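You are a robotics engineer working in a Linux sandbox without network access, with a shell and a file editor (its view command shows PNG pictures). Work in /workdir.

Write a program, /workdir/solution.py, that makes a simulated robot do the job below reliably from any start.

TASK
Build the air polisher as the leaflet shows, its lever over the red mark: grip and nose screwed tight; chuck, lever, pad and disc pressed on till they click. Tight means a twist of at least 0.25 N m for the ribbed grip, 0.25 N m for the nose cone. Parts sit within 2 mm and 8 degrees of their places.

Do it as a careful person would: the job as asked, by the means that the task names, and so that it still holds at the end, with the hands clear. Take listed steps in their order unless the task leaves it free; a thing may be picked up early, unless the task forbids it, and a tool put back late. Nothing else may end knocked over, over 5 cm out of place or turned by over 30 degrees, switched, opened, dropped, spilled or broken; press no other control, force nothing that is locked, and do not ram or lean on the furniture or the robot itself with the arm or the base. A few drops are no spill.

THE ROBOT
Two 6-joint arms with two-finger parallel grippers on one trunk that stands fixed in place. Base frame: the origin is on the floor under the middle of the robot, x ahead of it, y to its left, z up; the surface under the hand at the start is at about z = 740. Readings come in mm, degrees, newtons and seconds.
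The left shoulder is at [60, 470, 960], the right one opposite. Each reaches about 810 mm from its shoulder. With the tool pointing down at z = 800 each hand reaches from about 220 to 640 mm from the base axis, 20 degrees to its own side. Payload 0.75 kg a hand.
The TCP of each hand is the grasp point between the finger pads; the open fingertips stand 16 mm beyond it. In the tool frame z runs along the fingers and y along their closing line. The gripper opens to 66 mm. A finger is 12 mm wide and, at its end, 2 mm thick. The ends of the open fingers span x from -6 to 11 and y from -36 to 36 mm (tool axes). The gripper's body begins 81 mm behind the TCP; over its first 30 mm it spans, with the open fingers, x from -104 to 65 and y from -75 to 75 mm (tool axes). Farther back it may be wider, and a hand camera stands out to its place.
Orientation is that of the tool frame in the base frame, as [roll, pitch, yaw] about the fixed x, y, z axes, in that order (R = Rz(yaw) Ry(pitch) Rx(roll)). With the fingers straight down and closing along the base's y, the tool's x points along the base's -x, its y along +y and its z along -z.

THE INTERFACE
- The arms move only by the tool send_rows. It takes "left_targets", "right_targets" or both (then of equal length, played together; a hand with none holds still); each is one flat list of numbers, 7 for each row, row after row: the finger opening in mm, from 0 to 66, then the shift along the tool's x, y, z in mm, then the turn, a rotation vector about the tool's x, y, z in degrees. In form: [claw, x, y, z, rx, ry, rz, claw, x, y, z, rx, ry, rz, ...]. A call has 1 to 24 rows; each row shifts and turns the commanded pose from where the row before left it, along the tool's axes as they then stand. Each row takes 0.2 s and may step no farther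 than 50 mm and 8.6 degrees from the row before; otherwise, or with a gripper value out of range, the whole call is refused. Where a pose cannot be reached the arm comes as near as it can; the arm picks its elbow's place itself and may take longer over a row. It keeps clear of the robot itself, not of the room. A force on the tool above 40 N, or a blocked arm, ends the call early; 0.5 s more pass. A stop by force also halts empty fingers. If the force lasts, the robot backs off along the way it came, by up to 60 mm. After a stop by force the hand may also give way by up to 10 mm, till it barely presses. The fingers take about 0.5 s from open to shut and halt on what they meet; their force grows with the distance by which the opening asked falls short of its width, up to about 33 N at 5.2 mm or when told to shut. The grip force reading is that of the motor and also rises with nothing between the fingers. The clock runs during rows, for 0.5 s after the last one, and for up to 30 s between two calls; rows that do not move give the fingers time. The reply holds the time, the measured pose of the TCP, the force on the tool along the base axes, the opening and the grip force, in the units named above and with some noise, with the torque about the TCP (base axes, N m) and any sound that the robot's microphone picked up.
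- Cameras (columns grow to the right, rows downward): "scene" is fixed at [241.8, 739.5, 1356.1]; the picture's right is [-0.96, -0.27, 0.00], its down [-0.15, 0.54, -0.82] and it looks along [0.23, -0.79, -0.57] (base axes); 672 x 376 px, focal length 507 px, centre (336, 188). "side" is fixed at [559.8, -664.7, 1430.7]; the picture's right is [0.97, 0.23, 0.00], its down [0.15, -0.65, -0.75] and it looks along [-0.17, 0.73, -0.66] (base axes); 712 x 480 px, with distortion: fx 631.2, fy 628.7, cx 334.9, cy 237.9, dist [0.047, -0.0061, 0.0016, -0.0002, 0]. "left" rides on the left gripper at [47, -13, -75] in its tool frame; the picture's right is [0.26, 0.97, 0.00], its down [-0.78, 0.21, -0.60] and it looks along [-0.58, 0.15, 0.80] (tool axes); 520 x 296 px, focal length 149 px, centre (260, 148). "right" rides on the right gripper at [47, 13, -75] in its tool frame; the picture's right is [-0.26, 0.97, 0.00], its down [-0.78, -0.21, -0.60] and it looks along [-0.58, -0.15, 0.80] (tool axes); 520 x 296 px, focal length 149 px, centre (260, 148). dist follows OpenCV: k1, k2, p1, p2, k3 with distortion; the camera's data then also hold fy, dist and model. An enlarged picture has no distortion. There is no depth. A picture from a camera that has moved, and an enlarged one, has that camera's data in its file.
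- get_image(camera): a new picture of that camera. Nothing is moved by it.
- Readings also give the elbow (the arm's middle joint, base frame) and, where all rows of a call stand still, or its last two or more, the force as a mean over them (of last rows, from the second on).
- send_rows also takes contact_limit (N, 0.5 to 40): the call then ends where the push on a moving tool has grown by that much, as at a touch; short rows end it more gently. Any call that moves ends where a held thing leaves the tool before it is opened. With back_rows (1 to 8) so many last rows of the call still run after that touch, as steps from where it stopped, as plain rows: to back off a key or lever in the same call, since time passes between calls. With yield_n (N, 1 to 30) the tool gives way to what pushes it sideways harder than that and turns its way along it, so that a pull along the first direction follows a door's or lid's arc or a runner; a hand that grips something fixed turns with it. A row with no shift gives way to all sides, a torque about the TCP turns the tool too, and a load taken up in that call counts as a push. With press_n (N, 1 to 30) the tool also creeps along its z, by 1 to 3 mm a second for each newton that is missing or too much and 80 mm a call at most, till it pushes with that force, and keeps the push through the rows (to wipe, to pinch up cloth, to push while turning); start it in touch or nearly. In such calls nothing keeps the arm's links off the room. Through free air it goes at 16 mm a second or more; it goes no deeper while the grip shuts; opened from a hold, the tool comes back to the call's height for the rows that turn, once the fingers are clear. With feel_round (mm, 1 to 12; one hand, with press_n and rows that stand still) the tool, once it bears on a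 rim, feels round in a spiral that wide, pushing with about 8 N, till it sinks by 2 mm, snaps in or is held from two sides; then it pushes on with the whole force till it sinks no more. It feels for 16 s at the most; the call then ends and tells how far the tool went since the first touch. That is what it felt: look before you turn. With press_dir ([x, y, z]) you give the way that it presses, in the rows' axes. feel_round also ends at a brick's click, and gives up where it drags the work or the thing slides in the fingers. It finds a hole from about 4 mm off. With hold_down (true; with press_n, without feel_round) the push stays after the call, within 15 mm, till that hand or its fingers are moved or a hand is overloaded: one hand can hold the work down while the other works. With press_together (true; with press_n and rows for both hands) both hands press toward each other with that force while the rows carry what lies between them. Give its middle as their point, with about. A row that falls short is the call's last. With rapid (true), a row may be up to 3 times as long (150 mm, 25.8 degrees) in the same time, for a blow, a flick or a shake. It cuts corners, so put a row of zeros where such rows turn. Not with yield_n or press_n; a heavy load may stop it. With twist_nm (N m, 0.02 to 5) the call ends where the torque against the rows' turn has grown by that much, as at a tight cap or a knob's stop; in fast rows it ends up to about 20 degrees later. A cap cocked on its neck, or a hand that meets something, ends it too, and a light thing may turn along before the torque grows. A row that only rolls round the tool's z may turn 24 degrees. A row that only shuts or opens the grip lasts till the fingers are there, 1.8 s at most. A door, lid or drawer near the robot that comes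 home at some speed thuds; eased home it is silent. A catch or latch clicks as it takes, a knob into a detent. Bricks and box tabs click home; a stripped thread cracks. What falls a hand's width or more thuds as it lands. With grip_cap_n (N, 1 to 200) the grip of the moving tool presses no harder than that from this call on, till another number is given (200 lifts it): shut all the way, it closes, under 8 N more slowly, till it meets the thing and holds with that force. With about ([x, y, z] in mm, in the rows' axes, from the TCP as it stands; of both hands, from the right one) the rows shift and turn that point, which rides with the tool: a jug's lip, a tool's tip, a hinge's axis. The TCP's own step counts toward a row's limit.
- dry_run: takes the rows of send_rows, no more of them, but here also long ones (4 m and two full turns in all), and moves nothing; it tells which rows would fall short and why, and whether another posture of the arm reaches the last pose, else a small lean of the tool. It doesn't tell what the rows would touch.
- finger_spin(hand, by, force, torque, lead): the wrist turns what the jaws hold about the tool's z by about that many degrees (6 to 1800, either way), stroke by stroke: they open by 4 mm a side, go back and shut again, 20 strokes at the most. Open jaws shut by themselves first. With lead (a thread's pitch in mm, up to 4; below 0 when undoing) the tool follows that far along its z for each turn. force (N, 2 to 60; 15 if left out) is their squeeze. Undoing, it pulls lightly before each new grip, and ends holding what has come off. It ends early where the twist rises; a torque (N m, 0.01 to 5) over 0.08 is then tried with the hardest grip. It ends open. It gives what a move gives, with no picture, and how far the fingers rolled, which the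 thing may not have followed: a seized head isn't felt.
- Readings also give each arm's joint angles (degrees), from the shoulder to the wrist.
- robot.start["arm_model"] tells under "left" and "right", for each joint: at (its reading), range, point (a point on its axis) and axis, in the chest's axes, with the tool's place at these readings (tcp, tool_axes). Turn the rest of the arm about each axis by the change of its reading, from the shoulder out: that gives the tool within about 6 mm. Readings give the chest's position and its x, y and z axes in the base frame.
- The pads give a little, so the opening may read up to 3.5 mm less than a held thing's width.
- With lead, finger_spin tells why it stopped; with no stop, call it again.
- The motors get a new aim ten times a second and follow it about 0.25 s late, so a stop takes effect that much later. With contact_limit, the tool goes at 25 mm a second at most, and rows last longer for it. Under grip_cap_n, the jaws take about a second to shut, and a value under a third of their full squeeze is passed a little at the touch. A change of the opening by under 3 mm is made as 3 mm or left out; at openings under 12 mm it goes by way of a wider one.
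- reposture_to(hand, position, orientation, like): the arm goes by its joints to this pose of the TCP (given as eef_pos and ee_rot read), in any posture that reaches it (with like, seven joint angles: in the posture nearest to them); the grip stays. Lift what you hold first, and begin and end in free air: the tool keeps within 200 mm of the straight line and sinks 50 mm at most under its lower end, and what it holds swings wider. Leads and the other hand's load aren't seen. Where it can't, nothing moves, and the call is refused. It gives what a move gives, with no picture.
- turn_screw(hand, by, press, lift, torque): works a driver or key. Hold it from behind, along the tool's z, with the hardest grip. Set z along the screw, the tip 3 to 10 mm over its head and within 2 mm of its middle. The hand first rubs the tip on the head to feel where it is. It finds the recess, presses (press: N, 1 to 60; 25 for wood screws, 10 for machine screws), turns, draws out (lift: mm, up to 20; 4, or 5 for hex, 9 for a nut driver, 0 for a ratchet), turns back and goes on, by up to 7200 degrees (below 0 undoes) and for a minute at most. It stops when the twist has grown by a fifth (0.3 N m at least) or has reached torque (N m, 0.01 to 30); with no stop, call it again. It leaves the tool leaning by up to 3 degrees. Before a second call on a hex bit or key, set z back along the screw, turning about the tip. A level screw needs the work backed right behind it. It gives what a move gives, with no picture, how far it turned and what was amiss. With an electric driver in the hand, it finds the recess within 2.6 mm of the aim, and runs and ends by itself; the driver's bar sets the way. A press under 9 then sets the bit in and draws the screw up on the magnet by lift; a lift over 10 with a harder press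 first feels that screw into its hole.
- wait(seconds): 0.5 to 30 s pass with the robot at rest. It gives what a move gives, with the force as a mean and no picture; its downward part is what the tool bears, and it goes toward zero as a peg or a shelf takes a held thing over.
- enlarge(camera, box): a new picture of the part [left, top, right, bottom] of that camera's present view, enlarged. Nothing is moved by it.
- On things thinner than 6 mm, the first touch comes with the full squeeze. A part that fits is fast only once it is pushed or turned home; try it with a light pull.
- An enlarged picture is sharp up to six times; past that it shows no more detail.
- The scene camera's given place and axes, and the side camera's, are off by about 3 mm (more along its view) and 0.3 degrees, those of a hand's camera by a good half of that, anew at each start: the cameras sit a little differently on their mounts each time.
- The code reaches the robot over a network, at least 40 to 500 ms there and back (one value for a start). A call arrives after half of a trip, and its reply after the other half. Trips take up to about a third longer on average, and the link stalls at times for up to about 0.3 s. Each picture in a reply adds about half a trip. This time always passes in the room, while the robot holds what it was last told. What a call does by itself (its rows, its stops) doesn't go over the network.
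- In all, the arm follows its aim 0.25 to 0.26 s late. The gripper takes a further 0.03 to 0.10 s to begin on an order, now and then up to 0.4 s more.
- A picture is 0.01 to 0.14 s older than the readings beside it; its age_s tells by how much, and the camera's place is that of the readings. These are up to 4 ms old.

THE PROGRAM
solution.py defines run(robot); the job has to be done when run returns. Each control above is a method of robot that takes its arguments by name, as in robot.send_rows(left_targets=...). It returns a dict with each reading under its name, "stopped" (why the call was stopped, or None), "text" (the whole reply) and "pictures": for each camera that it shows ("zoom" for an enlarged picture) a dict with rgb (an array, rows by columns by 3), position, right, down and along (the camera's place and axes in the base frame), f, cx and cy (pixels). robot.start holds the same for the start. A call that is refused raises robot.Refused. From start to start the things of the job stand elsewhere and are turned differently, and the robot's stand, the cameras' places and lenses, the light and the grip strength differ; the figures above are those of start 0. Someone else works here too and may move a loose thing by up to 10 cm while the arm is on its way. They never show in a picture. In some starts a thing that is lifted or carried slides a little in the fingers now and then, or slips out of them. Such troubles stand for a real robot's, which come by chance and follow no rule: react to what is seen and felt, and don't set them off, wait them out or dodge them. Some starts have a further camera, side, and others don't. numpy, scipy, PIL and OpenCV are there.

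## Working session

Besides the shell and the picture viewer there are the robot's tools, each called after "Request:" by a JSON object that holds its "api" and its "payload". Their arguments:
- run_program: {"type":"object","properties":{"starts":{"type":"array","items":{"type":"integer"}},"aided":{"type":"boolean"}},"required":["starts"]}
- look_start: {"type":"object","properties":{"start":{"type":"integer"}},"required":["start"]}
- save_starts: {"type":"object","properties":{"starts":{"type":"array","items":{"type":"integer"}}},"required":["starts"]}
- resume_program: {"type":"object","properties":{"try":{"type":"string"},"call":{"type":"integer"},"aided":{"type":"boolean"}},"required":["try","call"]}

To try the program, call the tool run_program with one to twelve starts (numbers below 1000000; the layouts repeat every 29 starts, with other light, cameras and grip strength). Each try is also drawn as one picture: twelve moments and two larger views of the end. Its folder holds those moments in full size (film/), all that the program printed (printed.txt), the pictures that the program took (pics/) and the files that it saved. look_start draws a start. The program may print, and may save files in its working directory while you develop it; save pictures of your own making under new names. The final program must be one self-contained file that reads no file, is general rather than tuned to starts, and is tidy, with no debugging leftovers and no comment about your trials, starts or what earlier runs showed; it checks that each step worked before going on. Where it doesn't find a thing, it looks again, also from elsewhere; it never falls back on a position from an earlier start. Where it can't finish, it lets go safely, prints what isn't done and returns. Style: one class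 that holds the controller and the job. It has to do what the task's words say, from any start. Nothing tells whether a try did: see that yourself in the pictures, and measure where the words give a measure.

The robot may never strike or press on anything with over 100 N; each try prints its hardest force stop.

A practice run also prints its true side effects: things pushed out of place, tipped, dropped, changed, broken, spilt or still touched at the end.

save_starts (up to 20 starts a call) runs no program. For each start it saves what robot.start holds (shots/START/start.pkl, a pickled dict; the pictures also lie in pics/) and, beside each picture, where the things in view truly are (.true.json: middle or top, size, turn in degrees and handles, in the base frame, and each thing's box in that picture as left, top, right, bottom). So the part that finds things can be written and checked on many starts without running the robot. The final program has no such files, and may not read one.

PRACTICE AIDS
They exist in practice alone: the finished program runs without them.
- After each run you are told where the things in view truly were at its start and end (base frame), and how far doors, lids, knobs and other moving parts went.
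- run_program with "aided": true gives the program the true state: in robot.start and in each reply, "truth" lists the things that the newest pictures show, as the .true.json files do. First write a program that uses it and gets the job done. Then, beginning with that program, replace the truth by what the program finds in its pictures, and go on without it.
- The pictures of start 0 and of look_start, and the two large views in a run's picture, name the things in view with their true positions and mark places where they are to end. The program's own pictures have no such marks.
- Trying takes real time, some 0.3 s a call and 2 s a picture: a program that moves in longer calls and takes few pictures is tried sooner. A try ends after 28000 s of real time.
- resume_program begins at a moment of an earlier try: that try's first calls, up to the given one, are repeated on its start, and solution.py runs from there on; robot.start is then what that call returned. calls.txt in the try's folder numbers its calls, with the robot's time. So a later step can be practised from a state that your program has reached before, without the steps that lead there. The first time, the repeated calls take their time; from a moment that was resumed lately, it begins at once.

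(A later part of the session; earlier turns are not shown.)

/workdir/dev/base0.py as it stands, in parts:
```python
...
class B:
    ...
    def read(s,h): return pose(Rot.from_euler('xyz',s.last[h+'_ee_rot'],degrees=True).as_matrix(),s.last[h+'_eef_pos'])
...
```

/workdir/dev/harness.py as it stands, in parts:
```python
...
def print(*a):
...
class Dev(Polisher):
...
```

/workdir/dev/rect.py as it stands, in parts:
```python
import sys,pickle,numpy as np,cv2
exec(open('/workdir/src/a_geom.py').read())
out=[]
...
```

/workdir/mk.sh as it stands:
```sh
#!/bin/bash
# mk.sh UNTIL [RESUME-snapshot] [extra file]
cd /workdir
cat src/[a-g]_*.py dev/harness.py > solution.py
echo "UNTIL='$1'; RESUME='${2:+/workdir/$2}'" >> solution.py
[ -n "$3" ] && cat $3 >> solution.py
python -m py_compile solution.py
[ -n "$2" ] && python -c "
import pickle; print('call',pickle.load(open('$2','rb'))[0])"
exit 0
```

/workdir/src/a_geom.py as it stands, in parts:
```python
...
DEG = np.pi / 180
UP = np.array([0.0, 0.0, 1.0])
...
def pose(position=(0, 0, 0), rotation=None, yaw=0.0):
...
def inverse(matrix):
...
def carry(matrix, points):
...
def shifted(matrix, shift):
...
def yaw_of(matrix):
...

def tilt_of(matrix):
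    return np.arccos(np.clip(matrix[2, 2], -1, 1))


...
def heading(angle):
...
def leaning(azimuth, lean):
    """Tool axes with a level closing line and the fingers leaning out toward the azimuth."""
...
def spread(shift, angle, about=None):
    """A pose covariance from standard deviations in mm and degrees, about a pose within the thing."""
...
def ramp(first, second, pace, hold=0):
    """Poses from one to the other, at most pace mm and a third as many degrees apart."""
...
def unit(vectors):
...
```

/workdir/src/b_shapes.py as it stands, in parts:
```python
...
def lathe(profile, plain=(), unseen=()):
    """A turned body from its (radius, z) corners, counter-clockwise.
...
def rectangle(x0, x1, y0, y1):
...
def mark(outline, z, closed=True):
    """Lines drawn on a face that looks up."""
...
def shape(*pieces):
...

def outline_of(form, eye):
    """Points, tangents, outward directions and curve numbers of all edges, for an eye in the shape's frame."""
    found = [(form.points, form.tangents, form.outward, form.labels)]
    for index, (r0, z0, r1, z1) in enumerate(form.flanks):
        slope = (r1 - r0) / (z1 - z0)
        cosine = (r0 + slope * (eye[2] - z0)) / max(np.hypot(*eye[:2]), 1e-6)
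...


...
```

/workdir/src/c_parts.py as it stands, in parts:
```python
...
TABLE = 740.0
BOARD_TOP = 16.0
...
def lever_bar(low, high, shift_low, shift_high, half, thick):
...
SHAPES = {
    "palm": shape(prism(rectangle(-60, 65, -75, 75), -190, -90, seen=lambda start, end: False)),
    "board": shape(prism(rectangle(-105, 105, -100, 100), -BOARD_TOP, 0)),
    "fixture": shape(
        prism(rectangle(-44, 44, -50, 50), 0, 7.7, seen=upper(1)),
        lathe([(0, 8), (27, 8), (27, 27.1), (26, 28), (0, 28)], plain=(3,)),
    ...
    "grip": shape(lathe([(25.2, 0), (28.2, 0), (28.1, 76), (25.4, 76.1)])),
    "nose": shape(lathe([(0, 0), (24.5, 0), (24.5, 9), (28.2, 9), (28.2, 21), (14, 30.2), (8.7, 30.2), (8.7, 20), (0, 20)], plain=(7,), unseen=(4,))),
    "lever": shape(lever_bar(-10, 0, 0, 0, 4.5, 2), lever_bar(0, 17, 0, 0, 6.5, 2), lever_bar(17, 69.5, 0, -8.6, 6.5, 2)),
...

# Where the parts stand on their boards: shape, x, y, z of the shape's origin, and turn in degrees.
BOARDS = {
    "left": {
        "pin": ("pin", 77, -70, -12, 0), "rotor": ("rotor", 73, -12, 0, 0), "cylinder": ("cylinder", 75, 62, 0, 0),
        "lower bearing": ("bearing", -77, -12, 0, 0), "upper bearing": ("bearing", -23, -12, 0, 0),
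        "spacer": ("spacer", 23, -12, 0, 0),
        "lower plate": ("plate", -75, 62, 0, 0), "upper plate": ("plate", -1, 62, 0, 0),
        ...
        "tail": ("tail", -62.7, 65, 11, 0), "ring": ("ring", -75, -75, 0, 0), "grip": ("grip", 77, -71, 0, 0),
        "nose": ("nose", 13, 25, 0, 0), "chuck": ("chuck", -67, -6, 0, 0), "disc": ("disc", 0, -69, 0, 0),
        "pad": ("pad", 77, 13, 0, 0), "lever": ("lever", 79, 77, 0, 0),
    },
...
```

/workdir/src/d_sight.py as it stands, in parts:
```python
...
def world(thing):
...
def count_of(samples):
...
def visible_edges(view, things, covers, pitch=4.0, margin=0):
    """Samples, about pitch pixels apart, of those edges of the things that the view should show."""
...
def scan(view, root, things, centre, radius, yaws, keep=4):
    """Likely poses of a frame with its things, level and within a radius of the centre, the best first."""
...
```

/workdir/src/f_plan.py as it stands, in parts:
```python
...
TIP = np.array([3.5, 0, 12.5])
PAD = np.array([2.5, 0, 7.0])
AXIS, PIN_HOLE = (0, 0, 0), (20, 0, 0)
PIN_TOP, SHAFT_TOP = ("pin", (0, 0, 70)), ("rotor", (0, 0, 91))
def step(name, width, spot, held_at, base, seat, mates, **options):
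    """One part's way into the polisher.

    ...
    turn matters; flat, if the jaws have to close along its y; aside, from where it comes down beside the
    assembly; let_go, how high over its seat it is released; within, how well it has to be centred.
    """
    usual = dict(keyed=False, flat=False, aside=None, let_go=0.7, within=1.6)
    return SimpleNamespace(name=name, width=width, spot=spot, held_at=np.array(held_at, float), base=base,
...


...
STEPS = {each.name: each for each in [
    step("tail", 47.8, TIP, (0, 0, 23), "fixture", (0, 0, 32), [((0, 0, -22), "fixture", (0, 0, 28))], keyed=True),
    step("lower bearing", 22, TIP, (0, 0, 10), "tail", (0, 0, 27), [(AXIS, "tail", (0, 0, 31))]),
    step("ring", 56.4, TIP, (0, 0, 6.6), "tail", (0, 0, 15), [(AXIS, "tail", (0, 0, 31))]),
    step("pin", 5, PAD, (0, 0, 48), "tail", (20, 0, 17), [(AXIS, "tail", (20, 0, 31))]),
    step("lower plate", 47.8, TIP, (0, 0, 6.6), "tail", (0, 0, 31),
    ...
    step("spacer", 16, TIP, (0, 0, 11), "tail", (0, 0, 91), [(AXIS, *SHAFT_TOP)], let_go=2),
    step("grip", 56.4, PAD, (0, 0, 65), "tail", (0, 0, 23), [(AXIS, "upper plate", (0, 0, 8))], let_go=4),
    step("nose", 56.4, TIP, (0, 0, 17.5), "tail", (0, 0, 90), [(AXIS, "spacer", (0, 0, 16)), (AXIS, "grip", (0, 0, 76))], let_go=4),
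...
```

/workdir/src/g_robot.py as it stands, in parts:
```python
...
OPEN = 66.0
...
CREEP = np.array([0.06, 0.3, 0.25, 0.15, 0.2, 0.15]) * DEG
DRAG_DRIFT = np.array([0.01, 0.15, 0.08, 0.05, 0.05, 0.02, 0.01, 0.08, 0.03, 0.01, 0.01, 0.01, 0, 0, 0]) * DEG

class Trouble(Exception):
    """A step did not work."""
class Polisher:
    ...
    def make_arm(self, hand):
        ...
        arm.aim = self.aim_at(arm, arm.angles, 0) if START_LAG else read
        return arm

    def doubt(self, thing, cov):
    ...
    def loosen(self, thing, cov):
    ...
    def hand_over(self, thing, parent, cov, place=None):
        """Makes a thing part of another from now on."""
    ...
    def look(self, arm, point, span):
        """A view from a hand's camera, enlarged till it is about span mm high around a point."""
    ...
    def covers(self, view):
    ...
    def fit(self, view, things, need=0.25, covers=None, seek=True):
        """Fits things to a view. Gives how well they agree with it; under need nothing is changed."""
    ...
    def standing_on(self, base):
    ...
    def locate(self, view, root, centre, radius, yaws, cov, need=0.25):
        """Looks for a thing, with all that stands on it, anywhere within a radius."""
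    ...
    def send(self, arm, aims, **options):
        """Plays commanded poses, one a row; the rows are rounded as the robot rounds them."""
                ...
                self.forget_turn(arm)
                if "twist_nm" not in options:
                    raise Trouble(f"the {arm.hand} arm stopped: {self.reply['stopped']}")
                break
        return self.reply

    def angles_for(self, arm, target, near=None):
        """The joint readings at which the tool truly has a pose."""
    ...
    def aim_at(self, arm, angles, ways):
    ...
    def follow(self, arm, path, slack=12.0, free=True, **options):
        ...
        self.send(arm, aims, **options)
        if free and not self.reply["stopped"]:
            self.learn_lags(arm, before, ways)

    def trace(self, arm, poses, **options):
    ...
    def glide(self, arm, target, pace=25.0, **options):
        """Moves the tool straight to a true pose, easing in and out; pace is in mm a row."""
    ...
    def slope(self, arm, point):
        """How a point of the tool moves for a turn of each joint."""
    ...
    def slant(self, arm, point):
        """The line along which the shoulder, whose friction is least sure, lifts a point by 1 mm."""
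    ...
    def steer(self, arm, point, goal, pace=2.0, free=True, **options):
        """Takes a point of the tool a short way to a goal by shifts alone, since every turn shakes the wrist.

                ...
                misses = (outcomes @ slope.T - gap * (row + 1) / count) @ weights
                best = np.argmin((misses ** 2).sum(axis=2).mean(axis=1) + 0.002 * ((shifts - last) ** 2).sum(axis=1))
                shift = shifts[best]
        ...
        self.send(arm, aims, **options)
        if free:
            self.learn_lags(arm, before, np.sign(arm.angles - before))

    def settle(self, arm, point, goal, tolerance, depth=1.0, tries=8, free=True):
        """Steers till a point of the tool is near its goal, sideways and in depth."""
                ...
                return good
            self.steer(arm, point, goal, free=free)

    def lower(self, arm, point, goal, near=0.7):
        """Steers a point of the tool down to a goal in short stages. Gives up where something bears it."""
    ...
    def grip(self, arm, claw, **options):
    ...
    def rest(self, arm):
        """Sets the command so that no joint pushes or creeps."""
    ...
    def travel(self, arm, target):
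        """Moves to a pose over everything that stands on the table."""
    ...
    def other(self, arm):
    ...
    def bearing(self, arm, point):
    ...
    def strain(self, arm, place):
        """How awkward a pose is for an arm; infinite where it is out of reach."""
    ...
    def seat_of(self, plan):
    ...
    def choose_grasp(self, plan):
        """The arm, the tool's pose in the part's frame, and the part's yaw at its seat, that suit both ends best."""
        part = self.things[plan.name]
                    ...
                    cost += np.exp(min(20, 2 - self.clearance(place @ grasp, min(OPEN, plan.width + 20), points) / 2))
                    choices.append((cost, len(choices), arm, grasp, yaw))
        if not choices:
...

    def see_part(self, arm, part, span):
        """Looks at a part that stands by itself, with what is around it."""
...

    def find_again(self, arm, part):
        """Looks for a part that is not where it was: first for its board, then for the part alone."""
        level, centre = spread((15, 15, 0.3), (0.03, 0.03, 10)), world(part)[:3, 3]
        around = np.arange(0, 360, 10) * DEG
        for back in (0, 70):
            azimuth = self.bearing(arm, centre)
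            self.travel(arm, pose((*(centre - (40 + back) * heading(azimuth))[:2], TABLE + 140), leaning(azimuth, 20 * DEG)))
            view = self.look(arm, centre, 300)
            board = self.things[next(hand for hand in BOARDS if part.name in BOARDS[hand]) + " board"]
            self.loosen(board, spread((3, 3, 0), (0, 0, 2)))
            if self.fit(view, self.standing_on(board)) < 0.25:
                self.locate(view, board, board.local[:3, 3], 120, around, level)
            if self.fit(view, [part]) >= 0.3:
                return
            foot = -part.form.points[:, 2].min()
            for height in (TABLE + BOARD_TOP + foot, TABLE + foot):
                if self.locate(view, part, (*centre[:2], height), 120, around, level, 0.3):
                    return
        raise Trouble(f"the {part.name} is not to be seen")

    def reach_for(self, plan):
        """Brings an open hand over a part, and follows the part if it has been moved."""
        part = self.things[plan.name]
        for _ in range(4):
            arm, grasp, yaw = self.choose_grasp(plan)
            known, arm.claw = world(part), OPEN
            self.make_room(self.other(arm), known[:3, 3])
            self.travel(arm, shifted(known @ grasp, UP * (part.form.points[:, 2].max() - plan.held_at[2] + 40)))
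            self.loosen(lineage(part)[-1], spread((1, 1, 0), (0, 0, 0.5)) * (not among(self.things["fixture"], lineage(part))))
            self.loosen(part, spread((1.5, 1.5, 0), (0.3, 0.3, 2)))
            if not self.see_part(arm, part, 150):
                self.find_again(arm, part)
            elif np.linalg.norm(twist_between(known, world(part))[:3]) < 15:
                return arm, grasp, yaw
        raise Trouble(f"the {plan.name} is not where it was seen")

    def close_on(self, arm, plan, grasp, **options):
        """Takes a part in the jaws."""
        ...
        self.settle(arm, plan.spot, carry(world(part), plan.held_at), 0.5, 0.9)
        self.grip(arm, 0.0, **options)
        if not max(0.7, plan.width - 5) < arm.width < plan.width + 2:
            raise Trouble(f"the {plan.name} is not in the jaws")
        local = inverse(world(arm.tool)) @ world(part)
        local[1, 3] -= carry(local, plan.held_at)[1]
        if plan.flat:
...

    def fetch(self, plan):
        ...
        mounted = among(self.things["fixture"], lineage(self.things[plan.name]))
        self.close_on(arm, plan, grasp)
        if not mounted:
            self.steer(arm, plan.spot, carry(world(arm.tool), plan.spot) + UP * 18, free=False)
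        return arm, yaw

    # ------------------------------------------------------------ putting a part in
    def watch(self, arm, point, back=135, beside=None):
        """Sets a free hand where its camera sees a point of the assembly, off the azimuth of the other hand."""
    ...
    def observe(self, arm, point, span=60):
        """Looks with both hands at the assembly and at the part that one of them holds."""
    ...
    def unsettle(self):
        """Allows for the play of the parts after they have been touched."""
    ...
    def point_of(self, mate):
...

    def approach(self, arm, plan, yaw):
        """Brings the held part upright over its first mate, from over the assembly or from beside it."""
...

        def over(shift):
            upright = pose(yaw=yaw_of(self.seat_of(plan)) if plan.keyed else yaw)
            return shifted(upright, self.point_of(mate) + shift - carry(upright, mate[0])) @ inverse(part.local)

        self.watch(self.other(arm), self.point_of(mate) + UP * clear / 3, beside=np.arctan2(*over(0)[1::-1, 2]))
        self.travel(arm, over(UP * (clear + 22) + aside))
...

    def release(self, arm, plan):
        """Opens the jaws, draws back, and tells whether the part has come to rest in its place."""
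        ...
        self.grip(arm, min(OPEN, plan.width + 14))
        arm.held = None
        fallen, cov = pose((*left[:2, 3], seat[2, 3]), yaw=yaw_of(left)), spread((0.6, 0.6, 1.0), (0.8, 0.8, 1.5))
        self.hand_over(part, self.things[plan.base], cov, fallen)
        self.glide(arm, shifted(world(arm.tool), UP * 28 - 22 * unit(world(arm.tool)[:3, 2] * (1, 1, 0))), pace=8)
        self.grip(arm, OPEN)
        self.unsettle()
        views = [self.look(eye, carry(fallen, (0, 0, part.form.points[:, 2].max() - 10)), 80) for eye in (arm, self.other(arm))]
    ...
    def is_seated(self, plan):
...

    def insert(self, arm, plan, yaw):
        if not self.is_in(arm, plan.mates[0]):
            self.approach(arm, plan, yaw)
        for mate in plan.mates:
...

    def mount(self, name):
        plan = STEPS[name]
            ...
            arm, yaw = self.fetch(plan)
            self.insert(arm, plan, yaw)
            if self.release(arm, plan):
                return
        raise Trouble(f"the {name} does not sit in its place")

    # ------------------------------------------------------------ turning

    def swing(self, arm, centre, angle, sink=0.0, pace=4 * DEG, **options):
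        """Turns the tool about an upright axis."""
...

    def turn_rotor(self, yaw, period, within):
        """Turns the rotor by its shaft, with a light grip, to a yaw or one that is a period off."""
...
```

View /workdir/dev/m1.png

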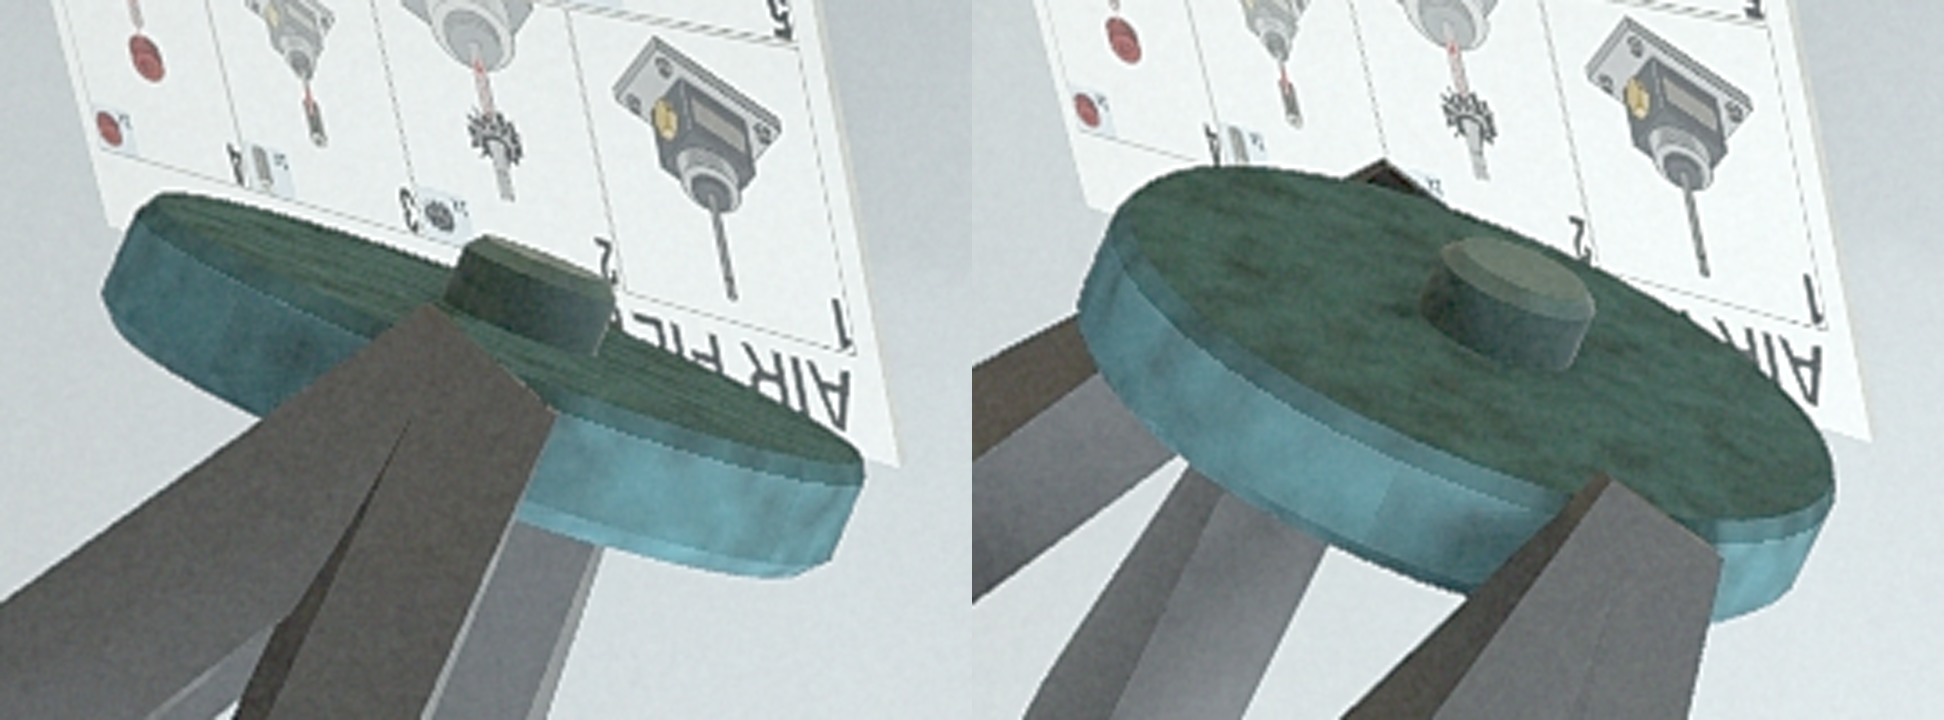

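```bash
cd /workdir; cp -r src dev/old/src_026; python - <<'EOF'
import re
p='src/c_parts.py'; s=open(p).read()
a=s.index('    "nose": shape('); b=s.index('}\n\n# Where the parts')
s=s[:a]+'''    "nose": shape(lathe([(12, 0), (24.2, 0), (24.2, 12), (28.3, 12), (28.3, 21.5), (14, 30.1), (8.7, 30.1), (8.7, 5), (12, 5)],
                        plain=(2, 7, 8), unseen=(4,))),
    "lever": shape(lever_bar(-12, 0, 0, 0, 4.5, 2), lever_bar(0, 18, 0, 0, 6, 2), lever_bar(18, 68.7, 0, -8.8, 6, 2)),
    "chuck": shape(lathe([(4.2, 0), (9, 0), (9, 16), (9.9, 16), (9.9, 27), (3.2, 27)], plain=(2,))),
    "pad": shape(lathe([(0, -12), (2.3, -12), (3, -11.3), (3, 0), (8, 0), (8, 10), (23, 15), (23, 20), (5.8, 20), (5.8, 15), (0, 15)],
                       plain=(2, 9), unseen=(5,))),
    "disc": shape(lathe([(0, -5), (4.9, -5), (5.6, -4.3), (5.6, 0), (24.5, 0), (25.4, 0.8), (25.4, 6.4), (23.9, 8), (0, 8)],
                        plain=(2, 3, 4, 7))),
'''+s[b:]
s=s.replace('"disc": ("disc", 0, -69, 0, 0)','"disc": ("disc", 0, -69, 12, 0)').replace('"lever": ("lever", 79, 77, 0, 0)','"lever": ("lever", 79, 77, 1, 0)')
open(p,'w').write(s)

p='src/b_shapes.py'; s=open(p).read()
s=s.replace('''def outline_of(form, eye):''','''def squashed(form, share):
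    """A soft shape between the jaws: narrower along its y."""
    return SimpleNamespace(**{**vars(form), "points": form.points * (1, share, 1), "bands": form.bands * (share, 1, share, 1),
                              "flanks": [flank for flank in form.flanks if flank[0] < 10]})


def outline_of(form, eye):''')
open(p,'w').write(s)

p='src/f_plan.py'; s=open(p).read()
a=s.index('    step("grip"')
s=s[:a]+'''    step("grip", 56.4, PAD, (0, 0, 65), "tail", (0, 0, 23), [(AXIS, "upper plate", (0, 0, 8))], let_go=4.5, fast="screw"),
    step("nose", 56.4, TIP, (0, 0, 19.5), "tail", (0, 0, 87), [((0, 0, 5), "spacer", (0, 0, 16)), (AXIS, "grip", (0, 0, 76))],
         let_go=4.5, fast="screw"),
    step("lever", 12, PAD, (-3, 0, 35), "tail", (-36, 0, 15), [((0, 0, -12), "tail", (-36, 0, 15))],
         keyed=True, flat=True, aside=(-10, 0, 0), fast="press"),
    step("chuck", 19.8, PAD, (0, 0, 22), "tail", (0, 0, 118), [(AXIS, *SHAFT_TOP)], fast="press"),
    step("pad", 46, TIP, (0, 0, 17), "chuck", (0, 0, 27), [((0, 0, -12), "chuck", (0, 0, 27))], claw=42, fast="press"),
    step("disc", 50.8, TIP, (0, 0, 6), "pad", (0, 0, 20), [((0, 0, -5), "pad", (0, 0, 20))], fast="press"),
]}
'''
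s=s.replace('''how well it has to be centred.
    """
    usual = dict(keyed=False, flat=False, aside=None, let_go=0.7, within=1.6)''','''how well it has to be centred;
    claw, how far the jaws shut on it if it is soft; fast, how it is made fast.
    """
    usual = dict(keyed=False, flat=False, aside=None, let_go=0.7, within=1.6, claw=0.0, fast=None)''')
open(p,'w').write(s)

p='src/g_robot.py'; s=open(p).read()
s=s.replace('''DRAG_DRIFT =''','''STIFFNESS = np.array([3.0, 4.5, 6.0, 3.0, 3.5, 3.0]) * 1000 / DEG
TWIST = 0.3
DRAG_DRIFT =''',1)
s=s.replace('''        self.grip(arm, 0.0, **options)
        if not max(0.7, plan.width - 5) < arm.width < plan.width + 2:
            raise Trouble(f"the {plan.name} is not in the jaws")
        local = inverse(world(arm.tool)) @ world(part)
''','''        self.grip(arm, plan.claw, **options)
        if not max(0.7, plan.width - 5) < arm.width < plan.width + 2:
            raise Trouble(f"the {plan.name} is not in the jaws")
        if plan.claw:
            part.local = part.local @ pose(yaw=azimuth_of(world(arm.tool)) - yaw_of(world(part)))
            part.form = squashed(part.form, (arm.width + 0.5) / plan.width)
        local = inverse(world(arm.tool)) @ world(part)
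''')
s=s.replace('''        self.close_on(arm, plan, grasp)
        if not mounted:''','''        self.close_on(arm, plan, grasp)
        if plan.claw:
            yaw = self.bearing(arm, self.seat_of(plan)[:3, 3])
        if not mounted:''')
s=s.replace('''        arm.held = None
        fallen, cov =''','''        arm.held, part.form = None, SHAPES[part.kind]
        fallen, cov =''')
s=s.replace("beside=np.arctan2(*over(0)[1::-1, 2]))","beside=azimuth_of(over(0)))")
s=s.replace('''            self.steer(arm, point, goal, free=free)

    def lower''','''            self.steer(arm, point, goal + 5 * self.slant(arm, point) * (gap[2] > depth and attempt < tries - 2), free=free)

    def lower''')
s=s.replace('''                best = np.argmin((misses ** 2)''','''                misses[..., 2] *= 1 + 0.7 * (misses[..., 2] < 0)
                best = np.argmin((misses ** 2)''')
s=s.replace('''    def turn_rotor(self''','''    def stroke_of(self, arm, plan, lean):
        """The azimuths between which the jaws can well be swung round a part in its seat."""
        centre = carry(self.seat_of(plan), plan.held_at)
        ends = []
        for way in (1, -1):
            azimuth = self.bearing(arm, centre)
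            for _ in range(10):
                axes = leaning(azimuth + way * 5 * DEG, lean)
                if self.strain(arm, pose(centre - axes @ plan.spot, axes)) > 3:
                    break
                azimuth += way * 5 * DEG
            ends.append(azimuth)
        return ends

    def wind(self, arm, plan, azimuth, lean, lift, pace, **options):
        """Swings the jaws round a part to an azimuth, lift mm higher than they would hold it in its seat."""
        start, centre = azimuth_of(world(arm.tool)), carry(self.seat_of(plan), plan.held_at + UP * lift)
        turns = [leaning(each, lean) for each in np.linspace(start, azimuth, int(abs(azimuth - start) / pace) + 2)[1:]]
        self.trace(arm, [pose(centre - axes @ plan.spot, axes) for axes in turns], **options)
        return start - azimuth_of(world(arm.tool))

    def screw(self, arm, plan):
        """Screws the held part down, stroke by stroke, till it has twice stood still under the twist."""
        part, lean = arm.held, np.pi - tilt_of(world(arm.tool))
        first, last = self.stroke_of(arm, plan, lean)
        self.watch(self.other(arm), carry(self.seat_of(plan), plan.held_at), 175, beside=last)
        lift, stalls = (inverse(self.seat_of(plan)) @ world(part))[2, 3], 0
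        for stroke in range(int(2400 * DEG / (first - last))):
            turned = self.wind(arm, plan, last, lean, lift - 1, (2 if stalls else 5) * DEG, free=False, twist_nm=TWIST)
            stalls = stalls + 1 if self.reply["stopped"] else 0
            print("   stroke", stroke, round(turned / DEG), round(lift, 1), self.reply[arm.hand + "_moment"], self.reply["stopped"])
            lift = max(0.0, lift - 1.5 * turned / (2 * np.pi))
            self.rest(arm)
            self.grip(arm, OPEN)
            arm.held = None
            self.hand_over(part, self.things[plan.base], spread((0.3, 0.3, 0.6), 0.4), shifted(self.seat_of(plan), UP * lift))
            if stalls < 2:
                self.wind(arm, plan, first, lean, lift, 7 * DEG)
            if stalls or stroke % 3 == 0:
                self.unsettle()
                self.observe(arm, carry(world(part), plan.held_at - UP * 10), 110)
                lift = (inverse(self.seat_of(plan)) @ world(part))[2, 3]
            if stalls == 2:
                return self.draw_back(arm)
            self.settle(arm, plan.spot, carry(self.seat_of(plan), plan.held_at + UP * lift), 1.5, 1.5, tries=4)
            self.grip(arm, 0.0)
        raise Trouble(f"the {plan.name} does not get tight")

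    def turn_rotor(self''')
s=s.replace('''        self.glide(arm, shifted(world(arm.tool), UP * 28 - 22 * unit(world(arm.tool)[:3, 2] * (1, 1, 0))), pace=8)
        self.grip(arm, OPEN)
''','''        self.draw_back(arm)
''')
s=s.replace('''    def release(self''','''    def draw_back(self, arm):
        self.glide(arm, shifted(world(arm.tool), UP * 28 - 22 * heading(azimuth_of(world(arm.tool)))), pace=8)
        self.grip(arm, OPEN)

    def release(self''')
s=s.replace('''    # ------------------------------------------------------------ turning
''','''    # ------------------------------------------------------------ pressing

    def press(self, arm, point, limit):
        """Pushes straight down with a point of the tool, harder and harder, till something clicks."""
        start, pull, clicked, loads = world(arm.tool), np.zeros(3), False, []
        for force in np.arange(6, limit + 1, 6):
            gap = carry(start, point) - carry(world(arm.tool), point)
            pull = pull + gap * (0.7, 0.7, 0)
            bend = self.slope(arm, point).T @ UP * -force / STIFFNESS
            angles = self.angles_for(arm, shifted(start, pull - UP * gap[2]))[0]
            loads.append(self.aim_at(arm, angles + bend, np.clip(bend / (0.1 * DEG), -1, 1)))
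            self.send(arm, ramp(arm.aim, loads[-1], 4.0))
            clicked = "click" in self.reply["text"]
            self.pressed(arm, force, carry(world(arm.tool), point) - carry(start, point))
            if clicked:
                break
        self.rest(arm)
        return clicked

    def pressed(self, *a):
        pass

    # ------------------------------------------------------------ turning
''')
s=s.replace('''            self.insert(arm, plan, yaw)
            if self.release(arm, plan):
                return
''','''            self.insert(arm, plan, yaw)
            if plan.fast == "screw":
                self.screw(arm, plan)
                if self.is_seated(plan):
                    return
            elif self.release(arm, plan):
                return
''')
open(p,'w').write(s)
p='src/a_geom.py'; s=open(p).read()
s=s.replace('''def tilt_of(''','''def azimuth_of(tool):
    return np.arctan2(tool[1, 2], tool[0, 2])


def tilt_of(''')
open(p,'w').write(s)
EOF
cat > dev/e9.py <<'EOF'
def truth(job,*names):
    r=job.robot.get_image(camera='side')
    return [(t['name'][-6:],t['centre'],t['foot_top_z'],t['tilt']) for t in r.get('truth',[]) if any(n in t['name'] for n in names)]
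def AFTER(job):
    R=job.arms['right']
    for n in ('upper plate','upper bearing','spacer'): job.things[n].form=shape(mark(rectangle(0,.1,0,.1),0))
    for n,(k,x,y,z,yaw) in BOARDS['right'].items():
        if n in ('disc','lever'): job.things[n].local[2,3]=z
    job.lower(R,R.held.local[:3,3],job.seat_of(STEPS['grip'])[:3,3]+UP*4.5)
    job.screw(R,STEPS['grip']); print(job.is_seated(STEPS['grip']),truth(job,'grip','tail'))
    try: job.mount('nose')
    except Trouble as e: print(e)
    print(truth(job,'nose','tail'))
    for name in ('lever','chuck','pad','disc'):
        plan=STEPS[name]
        Dev.pressed=lambda s,arm,f,d: print(name,f,d,s.reply[arm.hand+'_wrist_force'],truth(s,name,'grip'))
        arm,yaw=job.fetch(plan); job.insert(arm,plan,yaw); print(name,'in',truth(job,name))
        part=arm.held
        ok = name!='pad' and job.press(arm,part.local[:3,3],30)
        print(name,ok,job.release(arm,plan),truth(job,name))
        if not ok and name!='lever':
            top=carry(world(part),(0,0,part.form.points[:,2].max())); END=np.array([7.5,0,16]); ax=leaning(job.bearing(arm,top),30*DEG)
            job.grip(arm,{'chuck':11,'pad':18,'disc':18}[name]); job.glide(arm,pose(top+UP*12-ax@END,ax),pace=8); job.observe(arm,top,70)
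            top=carry(world(part),(0,0,part.form.points[:,2].max())); job.settle(arm,END,top+UP*4,.6,2); job.lower(arm,END,top+UP*.3)
            print(name,job.press(arm,END,30)); job.draw_back(arm); print(truth(job,name))
EOF
./mk.sh spacer runs/023_start0/snap_x.pkl dev/e9.py
```

```text
call 766
```

Request:
{"api": "resume_program", "payload": {"try": "023_start0", "call": 766, "aided": true}}

```text
start 0: the program ran to its end; ended at 1223 s after 115 calls; force stops 0; side effects: none; picture: runs/027_start0/film.png
truly, at the start (base frame, mm): tail head middle [341.0, -118.0, 771.0], turned -94.0 degrees; exhaust ring middle [328.0, -257.0, 760.0], turned -94.0 degrees; locating pin middle [533.0, 113.0, 779.0], turned -92.0 degrees; ball bearing middle [381.0, 175.0, 762.0], turned -92.0 degrees; end plate middle [385.0, 249.0, 760.0], turned -92.0 degrees; ball bearing middle [434.0, 174.0, 762.0], turned -92.0 degrees; end plate middle [459.0, 247.0, 760.0], turned -92.0 degrees; motor cylinder middle [535.0, 245.0, 776.0], turned -92.0 degrees; rotor middle [530.0, 171.0, 796.0], turned -92.0 degrees; vane middle [379.0, 117.0, 765.0], turned -92.0 degrees; vane middle [415.0, 116.0, 765.0], turned -92.0 degrees; vane middle [451.0, 115.0, 765.0], turned -92.0 degrees; vane middle [487.0, 114.0, 765.0], turned -92.0 degrees; shaft spacer middle [480.0, 172.0, 764.0], turned -92.0 degrees; ribbed grip middle [480.0, -263.0, 794.0], turned -94.0 degrees; nose cone middle [422.0, -163.0, 771.0], turned -94.0 degrees
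truly, at the end (base frame, mm): tail head middle [487.0, 0.0, 776.0], turned -90.0 degrees; exhaust ring middle [495.0, 0.0, 791.0], turned -35.0 degrees; ball bearing middle [434.0, 174.0, 762.0], turned -92.0 degrees; end plate middle [458.0, 245.0, 760.0], turned -92.0 degrees; motor cylinder middle [495.0, 0.0, 831.0], turned -89.0 degrees; rotor middle [494.0, 0.0, 851.0], turned -1.0 degrees; shaft spacer middle [480.0, 172.0, 764.0], turned -92.0 degrees; ribbed grip middle [495.0, 0.0, 833.0], turned -142.0 degrees; nose cone middle [421.0, -168.0, 771.0], turned -94.0 degrees; chuck middle [340.0, -191.0, 769.0], turned -93.0 degrees; backing pad middle [485.0, -180.0, 760.0], turned -93.0 degrees; fleece disc middle [404.0, -259.0, 770.0], turned -93.0 degrees; paddle lever middle [484.0, -116.0, 785.0], turned -93.0 degrees; housing parts board middle [406.0, -189.0, 754.0], turned -93.0 degrees; motor parts board middle [458.0, 185.0, 748.0], turned -92.0 degrees; baffle disc middle [440.0, -410.0, 744.0], turned -90.0 degrees
True [('l head', [487.0, 0.0, 776.0], [750.0, 803.0], 0), ('d grip', [495.0, 0.0, 833.0], [795.0, 871.0], 0)]
the right arm stopped: stopped in row 7 (right hand): the held thing left the tool; the commanded pose is now the measured one
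[('l head', [487.0, 0.0, 776.0], [750.0, 803.0], 0), ('e cone', [421.0, -168.0, 771.0], [756.0, 786.0], 0)]
FAILED in survey )
              ~~~~~^^^^^
  File "solution.py", line 1609, in AFTER
    arm,yaw=job.fetch(plan); job.insert(arm,plan,yaw); print(name,'in',truth(job,name))
            ~~~~~~~~~^^^^^^
  File "solution.py", line 1227, in fetch
    arm, grasp, yaw = self.reach_for(plan)
                      ~~~~~~~~~~~~~~^^^^^^
  File "solution.py", line 1192, in reach_for
    arm, grasp, yaw = self.choose_grasp(plan)
                      ~~~~~~~~~~~~~~~~~^^^^^^
  File "solution.py", line 1158, in choose_grasp
    raise Trouble(f"the {plan.name} is out of reach")
<run_path>.Trouble: the lever is out of reach

done ['spacer'] calls 881 real 863
```

```bash
cd /workdir; grep -v "steer" runs/027_start0/log.txt | cut -c1-220 | head -130; tail -5 runs/027_start0/calls.txt | cut -c1-200; ls runs/027_start0/ov | tail -8
```

```text
   stroke 0 54 7.1 [0.13, -0.01, 0.04] None
    grip #771 66.0 66.0 0.0
      fit #773 ['right'] pin+6 n=463 0.40
      fit #774 ['left'] rotor+5 n=328 0.50
    settle True 2 calls [-0.73 -0.17 -0.14]
    grip #777 0.0 55.9 33.1
   stroke 1 100 5.2 [0.15, 0.04, 0.1] None
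    grip #780 66.0 66.0 0.0
    settle True 0 calls [ 0.11 -0.8  -0.46]
    grip #782 0.0 55.4 33.4
   stroke 2 100 4.8 [-0.11, 0.12, 0.12] None
    grip #785 66.0 66.0 0.0
    settle True 0 calls [ 0.03 -0.34 -0.06]
    grip #787 0.0 55.9 33.0
   stroke 3 101 4.4 [0.11, 0.01, 0.1] None
    grip #790 66.0 65.8 0.1
      fit #792 ['right'] pin+6 n=498 0.39
      fit #793 ['left'] rotor+5 n=352 0.49
    settle True 0 calls [1.09 0.17 0.83]
    grip #794 0.0 55.7 33.3
   stroke 4 102 3.3 [0.06, -0.08, 0.11] None
    grip #797 66.0 65.8 0.1
    settle True 0 calls [-0.4   0.7   0.63]
    grip #799 0.0 55.7 32.9
   stroke 5 100 2.9 [0.11, 0.05, 0.09] None
    grip #802 66.0 65.5 0.0
    settle True 0 calls [0.14 0.03 0.14]
    grip #804 0.0 55.9 33.1
   stroke 6 101 2.5 [0.16, 0.03, 0.09] None
    grip #807 66.0 66.0 0.1
      fit #809 ['right'] pin+6 n=510 0.39
      fit #810 ['left'] rotor+5 n=367 0.49
    settle True 0 calls [1.04 0.65 0.79]
    grip #811 0.0 55.2 33.1
   stroke 7 101 2.0 [0.09, 0.07, 0.09] None
    grip #814 66.0 66.0 0.0
    settle True 0 calls [-0.16  0.35 -0.19]
    grip #816 0.0 55.9 32.9
   stroke 8 101 1.6 [0.12, 0.05, 0.09] None
    grip #819 66.0 66.0 0.1
    settle True 0 calls [-0.    0.22  0.84]
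    grip #821 0.0 55.2 32.8
   stroke 9 101 1.2 [0.09, 0.17, 0.13] None
    grip #824 66.0 66.0 0.0
      fit #826 ['right'] pin+6 n=501 0.39
      fit #827 ['left'] pin+6 n=377 0.47
    settle True 0 calls [0.74 0.51 0.51]
    grip #828 0.0 55.9 33.1
   stroke 10 101 0.7 [0.15, -0.09, 0.09] None
    grip #831 66.0 66.0 0.1
    settle True 0 calls [-0.5  -0.    0.03]
    grip #833 0.0 55.7 33.2
   stroke 11 101 0.3 [0.53, -0.08, 1.07] None
    grip #836 66.0 65.8 0.1
    settle True 0 calls [-0.25  0.41 -0.3 ]
    grip #838 0.0 55.2 32.9
   #839 stopped in row 24 (right hand): the held thing left the tool; the commanded pose is now the measured one
   stroke 12 98 0.0 [-0.08, 0.05, -0.09] stopped in row 24 (right hand): the held thing left the tool; the commanded pose is now the measured one
    grip #841 66.0 65.8 0.1
      fit #843 ['right'] pin+6 n=481 0.40
      fit #844 ['left'] pin+6 n=382 0.47
    settle True 2 calls [0.04 0.83 0.95]
    grip #847 0.0 55.2 33.2
   #849 stopped in row 8 (right hand): the torque grew by the amount asked; the commanded pose is now the measured one
   stroke 13 54 0.2 [-0.2, 0.02, -0.37] stopped in row 8 (right hand): the torque grew by the amount asked; the commanded pose is now the measured one
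    grip #851 66.0 65.5 0.1
      fit #852 ['right'] pin+6 n=514 0.27
      fit #853 ['left'] pin+6 n=319 0.48
    grip #855 66.0 65.5 0.1
  placed grip [-0.13 -0.24 -0.08] [-0.13  0.22 -0.  ]
True [('l head', [487.0, 0.0, 776.0], [750.0, 803.0], 0), ('d grip', [495.0, 0.0, 833.0], [795.0, 871.0], 0)]
      fit #860 ['right'] right board+3 n=320 0.35
      fit #860 ['right'] nose n=183 0.44
      fit #862 ['right'] right board,pad,lever n=217 0.44
      fit #862 ['right'] nose n=325 0.47
    settle True 1 calls [ 0.79 -0.24  1.53]
    settle True 5 calls [0.03 0.1  0.83]
    grip #869 0.0 56.1 32.7
   #872 stopped in row 7 (right hand): the held thing left the tool; the commanded pose is now the measured one
the right arm stopped: stopped in row 7 (right hand): the held thing left the tool; the commanded pose is now the measured one
[('l head', [487.0, 0.0, 776.0], [750.0, 803.0], 0), ('e cone', [421.0, -168.0, 771.0], [756.0, 786.0], 0)]
      fit #877 ['right'] right board,pad n=179 0.36
      fit #877 ['right'] lever n=21 0.16 REJECTED
      fit #881 ['right'] right board,pad n=146 0.36
      fit #881 ['right'] lever n=16 0.41
FAILED in survey )
              ~~~~~^^^^^
  File "solution.py", line 1609, in AFTER
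    arm,yaw=job.fetch(plan); job.insert(arm,plan,yaw); print(name,'in',truth(job,name))
            ~~~~~~~~~^^^^^^
  File "solution.py", line 1227, in fetch
    arm, grasp, yaw = self.reach_for(plan)
                      ~~~~~~~~~~~~~~^^^^^^
  File "solution.py", line 1192, in reach_for
    arm, grasp, yaw = self.choose_grasp(plan)
                      ~~~~~~~~~~~~~~~~~^^^^^^
  File "solution.py", line 1158, in choose_grasp
    raise Trouble(f"the {plan.name} is out of reach")
<run_path>.Trouble: the lever is out of reach

done ['spacer'] calls 881 real 863
877 1214.9 s enlarge
878 1217.5 s send_rows
879 1220.7 s send_rows
880 1222.8 s send_rows
881 1222.9 s enlarge
0860.jpg
0860.pkl
0862.jpg
0862.pkl
0877.jpg
0877.pkl
0881.jpg
0881.pkl
```

```bash
cd /workdir; python - <<'EOF'
p='src/g_robot.py'; s=open(p).read()
a=s.index('    def screw(self'); b=s.index('    def turn_rotor(self')
s=s[:a]+'''    def twist_on(self, arm, plan):
        """The torque in N m that the hand reads about the axis of the assembly."""
        lever = (world(arm.tool)[:3, 3] - self.seat_of(plan)[:3, 3]) / 1000
        return self.reply[arm.hand + "_moment"][2] + np.cross(lever, self.reply[arm.hand + "_wrist_force"])[2]

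    def screw(self, arm, plan):
        """Screws the held part down, stroke by stroke, till the twist has twice grown well past what is asked."""
        part, lean = arm.held, np.pi - tilt_of(world(arm.tool))
        first, last = self.stroke_of(arm, plan, lean)
        self.watch(self.other(arm), carry(self.seat_of(plan), plan.held_at), 175, beside=last)
        lift, twists, stalls = (inverse(self.seat_of(plan)) @ world(part))[2, 3], [], 0
        for stroke in range(int(2400 * DEG / (first - last))):
            azimuth, tight = azimuth_of(world(arm.tool)), False
            while azimuth > last and not tight:
                azimuth = max(last, azimuth - max(8 * DEG, (lift - 0.6) * np.pi / PITCH))
                turned = self.wind(arm, plan, azimuth, lean, lift - 1, 5 * DEG, free=False)
                twists.append(self.twist_on(arm, plan))
                tight = twists[-1] > np.median(twists[:6]) + TWIST
                lift = max(0.0, lift - PITCH * turned / (2 * np.pi))
                print("   stroke", stroke, round(turned / DEG), round(lift, 1), round(twists[-1], 2), self.reply[arm.hand + "_moment"], self.reply[arm.hand + "_wrist_force"], carry(world(arm.tool), plan.spot) - carry(self.seat_of(plan), plan.held_at))
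            stalls = stalls + 1 if tight else 0
            self.rest(arm)
            self.grip(arm, OPEN)
            arm.held = None
            self.hand_over(part, self.things[plan.base], spread((0.3, 0.3, 0.6), 0.4), shifted(self.seat_of(plan), UP * lift))
            if stalls < 2:
                self.wind(arm, plan, (first + last) / 2 + 20 * DEG if stalls else first, lean, lift, 7 * DEG)
            if stalls or stroke % 3 == 0:
                self.unsettle()
                self.observe(arm, carry(world(part), plan.held_at - UP * 10), 110)
                lift = (inverse(self.seat_of(plan)) @ world(part))[2, 3]
            if stalls == 2:
                self.draw_back(arm)
                return self.is_seated(plan)
            self.settle(arm, plan.spot, carry(self.seat_of(plan), plan.held_at + UP * lift), 1.5, 1.5, tries=4)
            self.grip(arm, 0.0)
        raise Trouble(f"the {plan.name} does not get tight")

'''+s[b:]
s=s.replace("TWIST = 0.3\n","TWIST = 0.42\nPITCH = 1.5\n")
s=s.replace('''                if "twist_nm" not in options:
                    raise Trouble(f"the {arm.hand} arm stopped: {self.reply['stopped']}")
                break
''','''                raise Trouble(f"the {arm.hand} arm {self.reply['stopped']}")
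''')
s=s.replace('''        if free and not self.reply["stopped"]:''','''        if free:''')

a=s.index('    def find_again(self'); b=s.index('    def reach_for(self')
s=s[:a]+'''    def find_again(self, arm, part):
        """Looks for a part that is not where it was: first for its board, then for the part alone."""
        level, centre = spread((4, 4, 0.5), (0.3, 0.3, 6)), world(part)[:3, 3]
        board = self.things[next(hand for hand in BOARDS if part.name in BOARDS[hand]) + " board"]
        around, foot = np.arange(0, 360, 10) * DEG, -part.form.points[:, 2].min()
        kept, others = world(part), [thing for thing in self.things.values() if thing is not part]
        arm.claw = OPEN
        for back, swerve in ((40, 0), (60, 40 * DEG), (60, -40 * DEG)):
            azimuth = self.bearing(arm, centre) + swerve
            self.travel(arm, pose((*(centre - back * heading(azimuth))[:2], TABLE + 150), leaning(azimuth, 20 * DEG)))
            view = self.look(arm, centre, 300)
            self.loosen(board, spread((3, 3, 0), (0, 0, 2)))
            if self.fit(view, [thing for thing in self.standing_on(board) if thing is not part]) < 0.25:
                self.locate(view, board, board.local[:3, 3], 120, around, spread((15, 15, 0.3), (0.03, 0.03, 10)))
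                if part.parent is board and self.see_part(arm, part, 150):
                    return
            self.hand_over(part, None, level)
            guesses = [guess for height in (TABLE + BOARD_TOP + foot, TABLE + foot)
                       for guess in scan(view, part, [part], np.array([*centre[:2], height]), 120, around, keep=3)
                       if all(thing.kind == "board" or np.linalg.norm(world(thing)[:2, 3] - guess[:2, 3]) > 12 for thing in others)]
            scores = []
            for guess in guesses:
                self.hand_over(part, None, level, guess)
                close = self.look(arm, carry(guess, part.form.points.mean(axis=0)), 40 + np.ptp(part.form.points, axis=0).max())
                scores.append((self.fit(close, [part], need=2) * (count_of(visible_edges(close, [part], self.covers(close))) > 40), close))
            if scores and max(score for score, _ in scores) > 0.28:
                best = np.argmax([score for score, _ in scores])
                self.hand_over(part, None, level, guesses[best])
                self.fit(scores[best][1], [part])
                return
            self.hand_over(part, None, level, kept)
        raise Trouble(f"the {part.name} is not to be seen")

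'''+s[b:]

a=s.index('    def mount(self'); b=s.index('    # ------------------------------------------------------------ pressing')
s=s[:a]+'''    def recover(self, plan):
        """Frees the hands after a trouble; a part that has left the jaws is taken to stand under them."""
        for arm in self.arms.values():
            self.rest(arm)
            part = arm.held
            if part is not None and arm.width > max(0.7, plan.width - 5, plan.claw + 0.3):
                continue
            if part is not None:
                place = world(part)
                place = pose((*place[:2, 3], TABLE + BOARD_TOP - part.form.points[:, 2].min()), yaw=yaw_of(place))
                arm.held, part.form = None, SHAPES[part.kind]
                self.hand_over(part, None, spread((4, 4, 0.5), (0.3, 0.3, 6)), place)
            if arm.claw < OPEN:
                self.grip(arm, min(OPEN, plan.width + 14))
                self.draw_back(arm)

    def mount(self, name):
        plan = STEPS[name]
        for _ in range(5):
            try:
                arm = next((arm for arm in self.arms.values() if arm.held is not None), None) or self.fetch(plan)
                self.insert(arm, plan)
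                if self.screw(arm, plan) if plan.fast == "screw" else self.release(arm, plan):
                    return
            except Trouble as trouble:
                print(f"{name}: {trouble}")
                self.recover(plan)
        raise Trouble(f"the {name} does not sit in its place")

'''+s[b:]
# the yaw at the seat follows from the hold
s=s.replace('''        arm, grasp, yaw = self.reach_for(plan)
        mounted''','''        arm, grasp = self.reach_for(plan)
        mounted''')
s=s.replace('''        if plan.claw:
            yaw = self.bearing(arm, self.seat_of(plan)[:3, 3])
''','')
s=s.replace("        return arm, yaw\n","        return arm\n")
s=s.replace("arm, grasp, yaw = self.choose_grasp(plan)","arm, grasp = self.choose_grasp(plan)").replace("return arm, grasp, yaw","return arm, grasp")
s=s.replace("choices.append((cost, len(choices), arm, grasp, yaw))","choices.append((cost, len(choices), arm, grasp))")
s=s.replace('''"""The arm, the tool's pose in the part's frame, and the part's yaw at its seat, that suit both ends best."""''','''"""The arm, and the tool's pose in the part's frame, that suit both ends of the part's way best."""''')
s=s.replace("def approach(self, arm, plan, yaw):","def approach(self, arm, plan):").replace("def insert(self, arm, plan, yaw):","def insert(self, arm, plan):").replace("self.approach(arm, plan, yaw)","self.approach(arm, plan)")
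s=s.replace('''            upright = pose(yaw=yaw_of(self.seat_of(plan)) if plan.keyed else yaw)
''','''            free = self.bearing(arm, self.point_of(mate)) - azimuth_of(inverse(part.local))
            upright = pose(yaw=yaw_of(self.seat_of(plan)) if plan.keyed else free)
''')
open(p,'w').write(s)
EOF
cat > dev/e9.py <<'EOF'
def truth(job,*names):
    r=job.robot.get_image(camera='side')
    return [(t['name'][-6:],t['centre'],t['foot_top_z'],t['tilt']) for t in r.get('truth',[]) if any(n in t['name'] for n in names)]
def AFTER(job):
    R=job.arms['right']
    for n in ('upper plate','upper bearing','spacer'): job.things[n].form=shape(mark(rectangle(0,.1,0,.1),0))
    for n,(k,x,y,z,yaw) in BOARDS['right'].items():
        if n in ('disc','lever'): job.things[n].local[2,3]=z
    job.lower(R,R.held.local[:3,3],job.seat_of(STEPS['grip'])[:3,3]+UP*4.5)
    print(job.screw(R,STEPS['grip']),truth(job,'grip','tail'))
    try: job.mount('nose')
    except Trouble as e: print(e)
    print(truth(job,'nose','tail'))
    for name in ('lever','chuck','pad','disc'):
      plan=STEPS[name]
      Dev.pressed=lambda s,arm,f,d: print(name,f,d,s.reply[arm.hand+'_wrist_force'],truth(s,name,'grip'))
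      for k in range(2):
       try:
        arm=job.fetch(plan); job.insert(arm,plan); print(name,'in',truth(job,name))
        part=arm.held
        ok = name!='pad' and job.press(arm,part.local[:3,3],30)
        print(name,ok,job.release(arm,plan),truth(job,name))
        if not ok and name!='lever':
            top=carry(world(part),(0,0,part.form.points[:,2].max())); END=np.array([7.5,0,16]); ax=leaning(job.bearing(arm,top),30*DEG)
            job.grip(arm,{'chuck':11,'pad':18,'disc':18}[name]); job.glide(arm,pose(top+UP*12-ax@END,ax),pace=8); job.observe(arm,top,70)
            top=carry(world(part),(0,0,part.form.points[:,2].max())); job.settle(arm,END,top+UP*4,.6,2); job.lower(arm,END,top+UP*.3)
            print(name,job.press(arm,END,30)); job.draw_back(arm); print(truth(job,name))
        break
       except Trouble as e:
        print(name,e); job.recover(plan)
        if R.held is not None: job.release(R,plan); break
EOF
./mk.sh spacer runs/023_start0/snap_x.pkl dev/e9.py
```

```text
call 766
```

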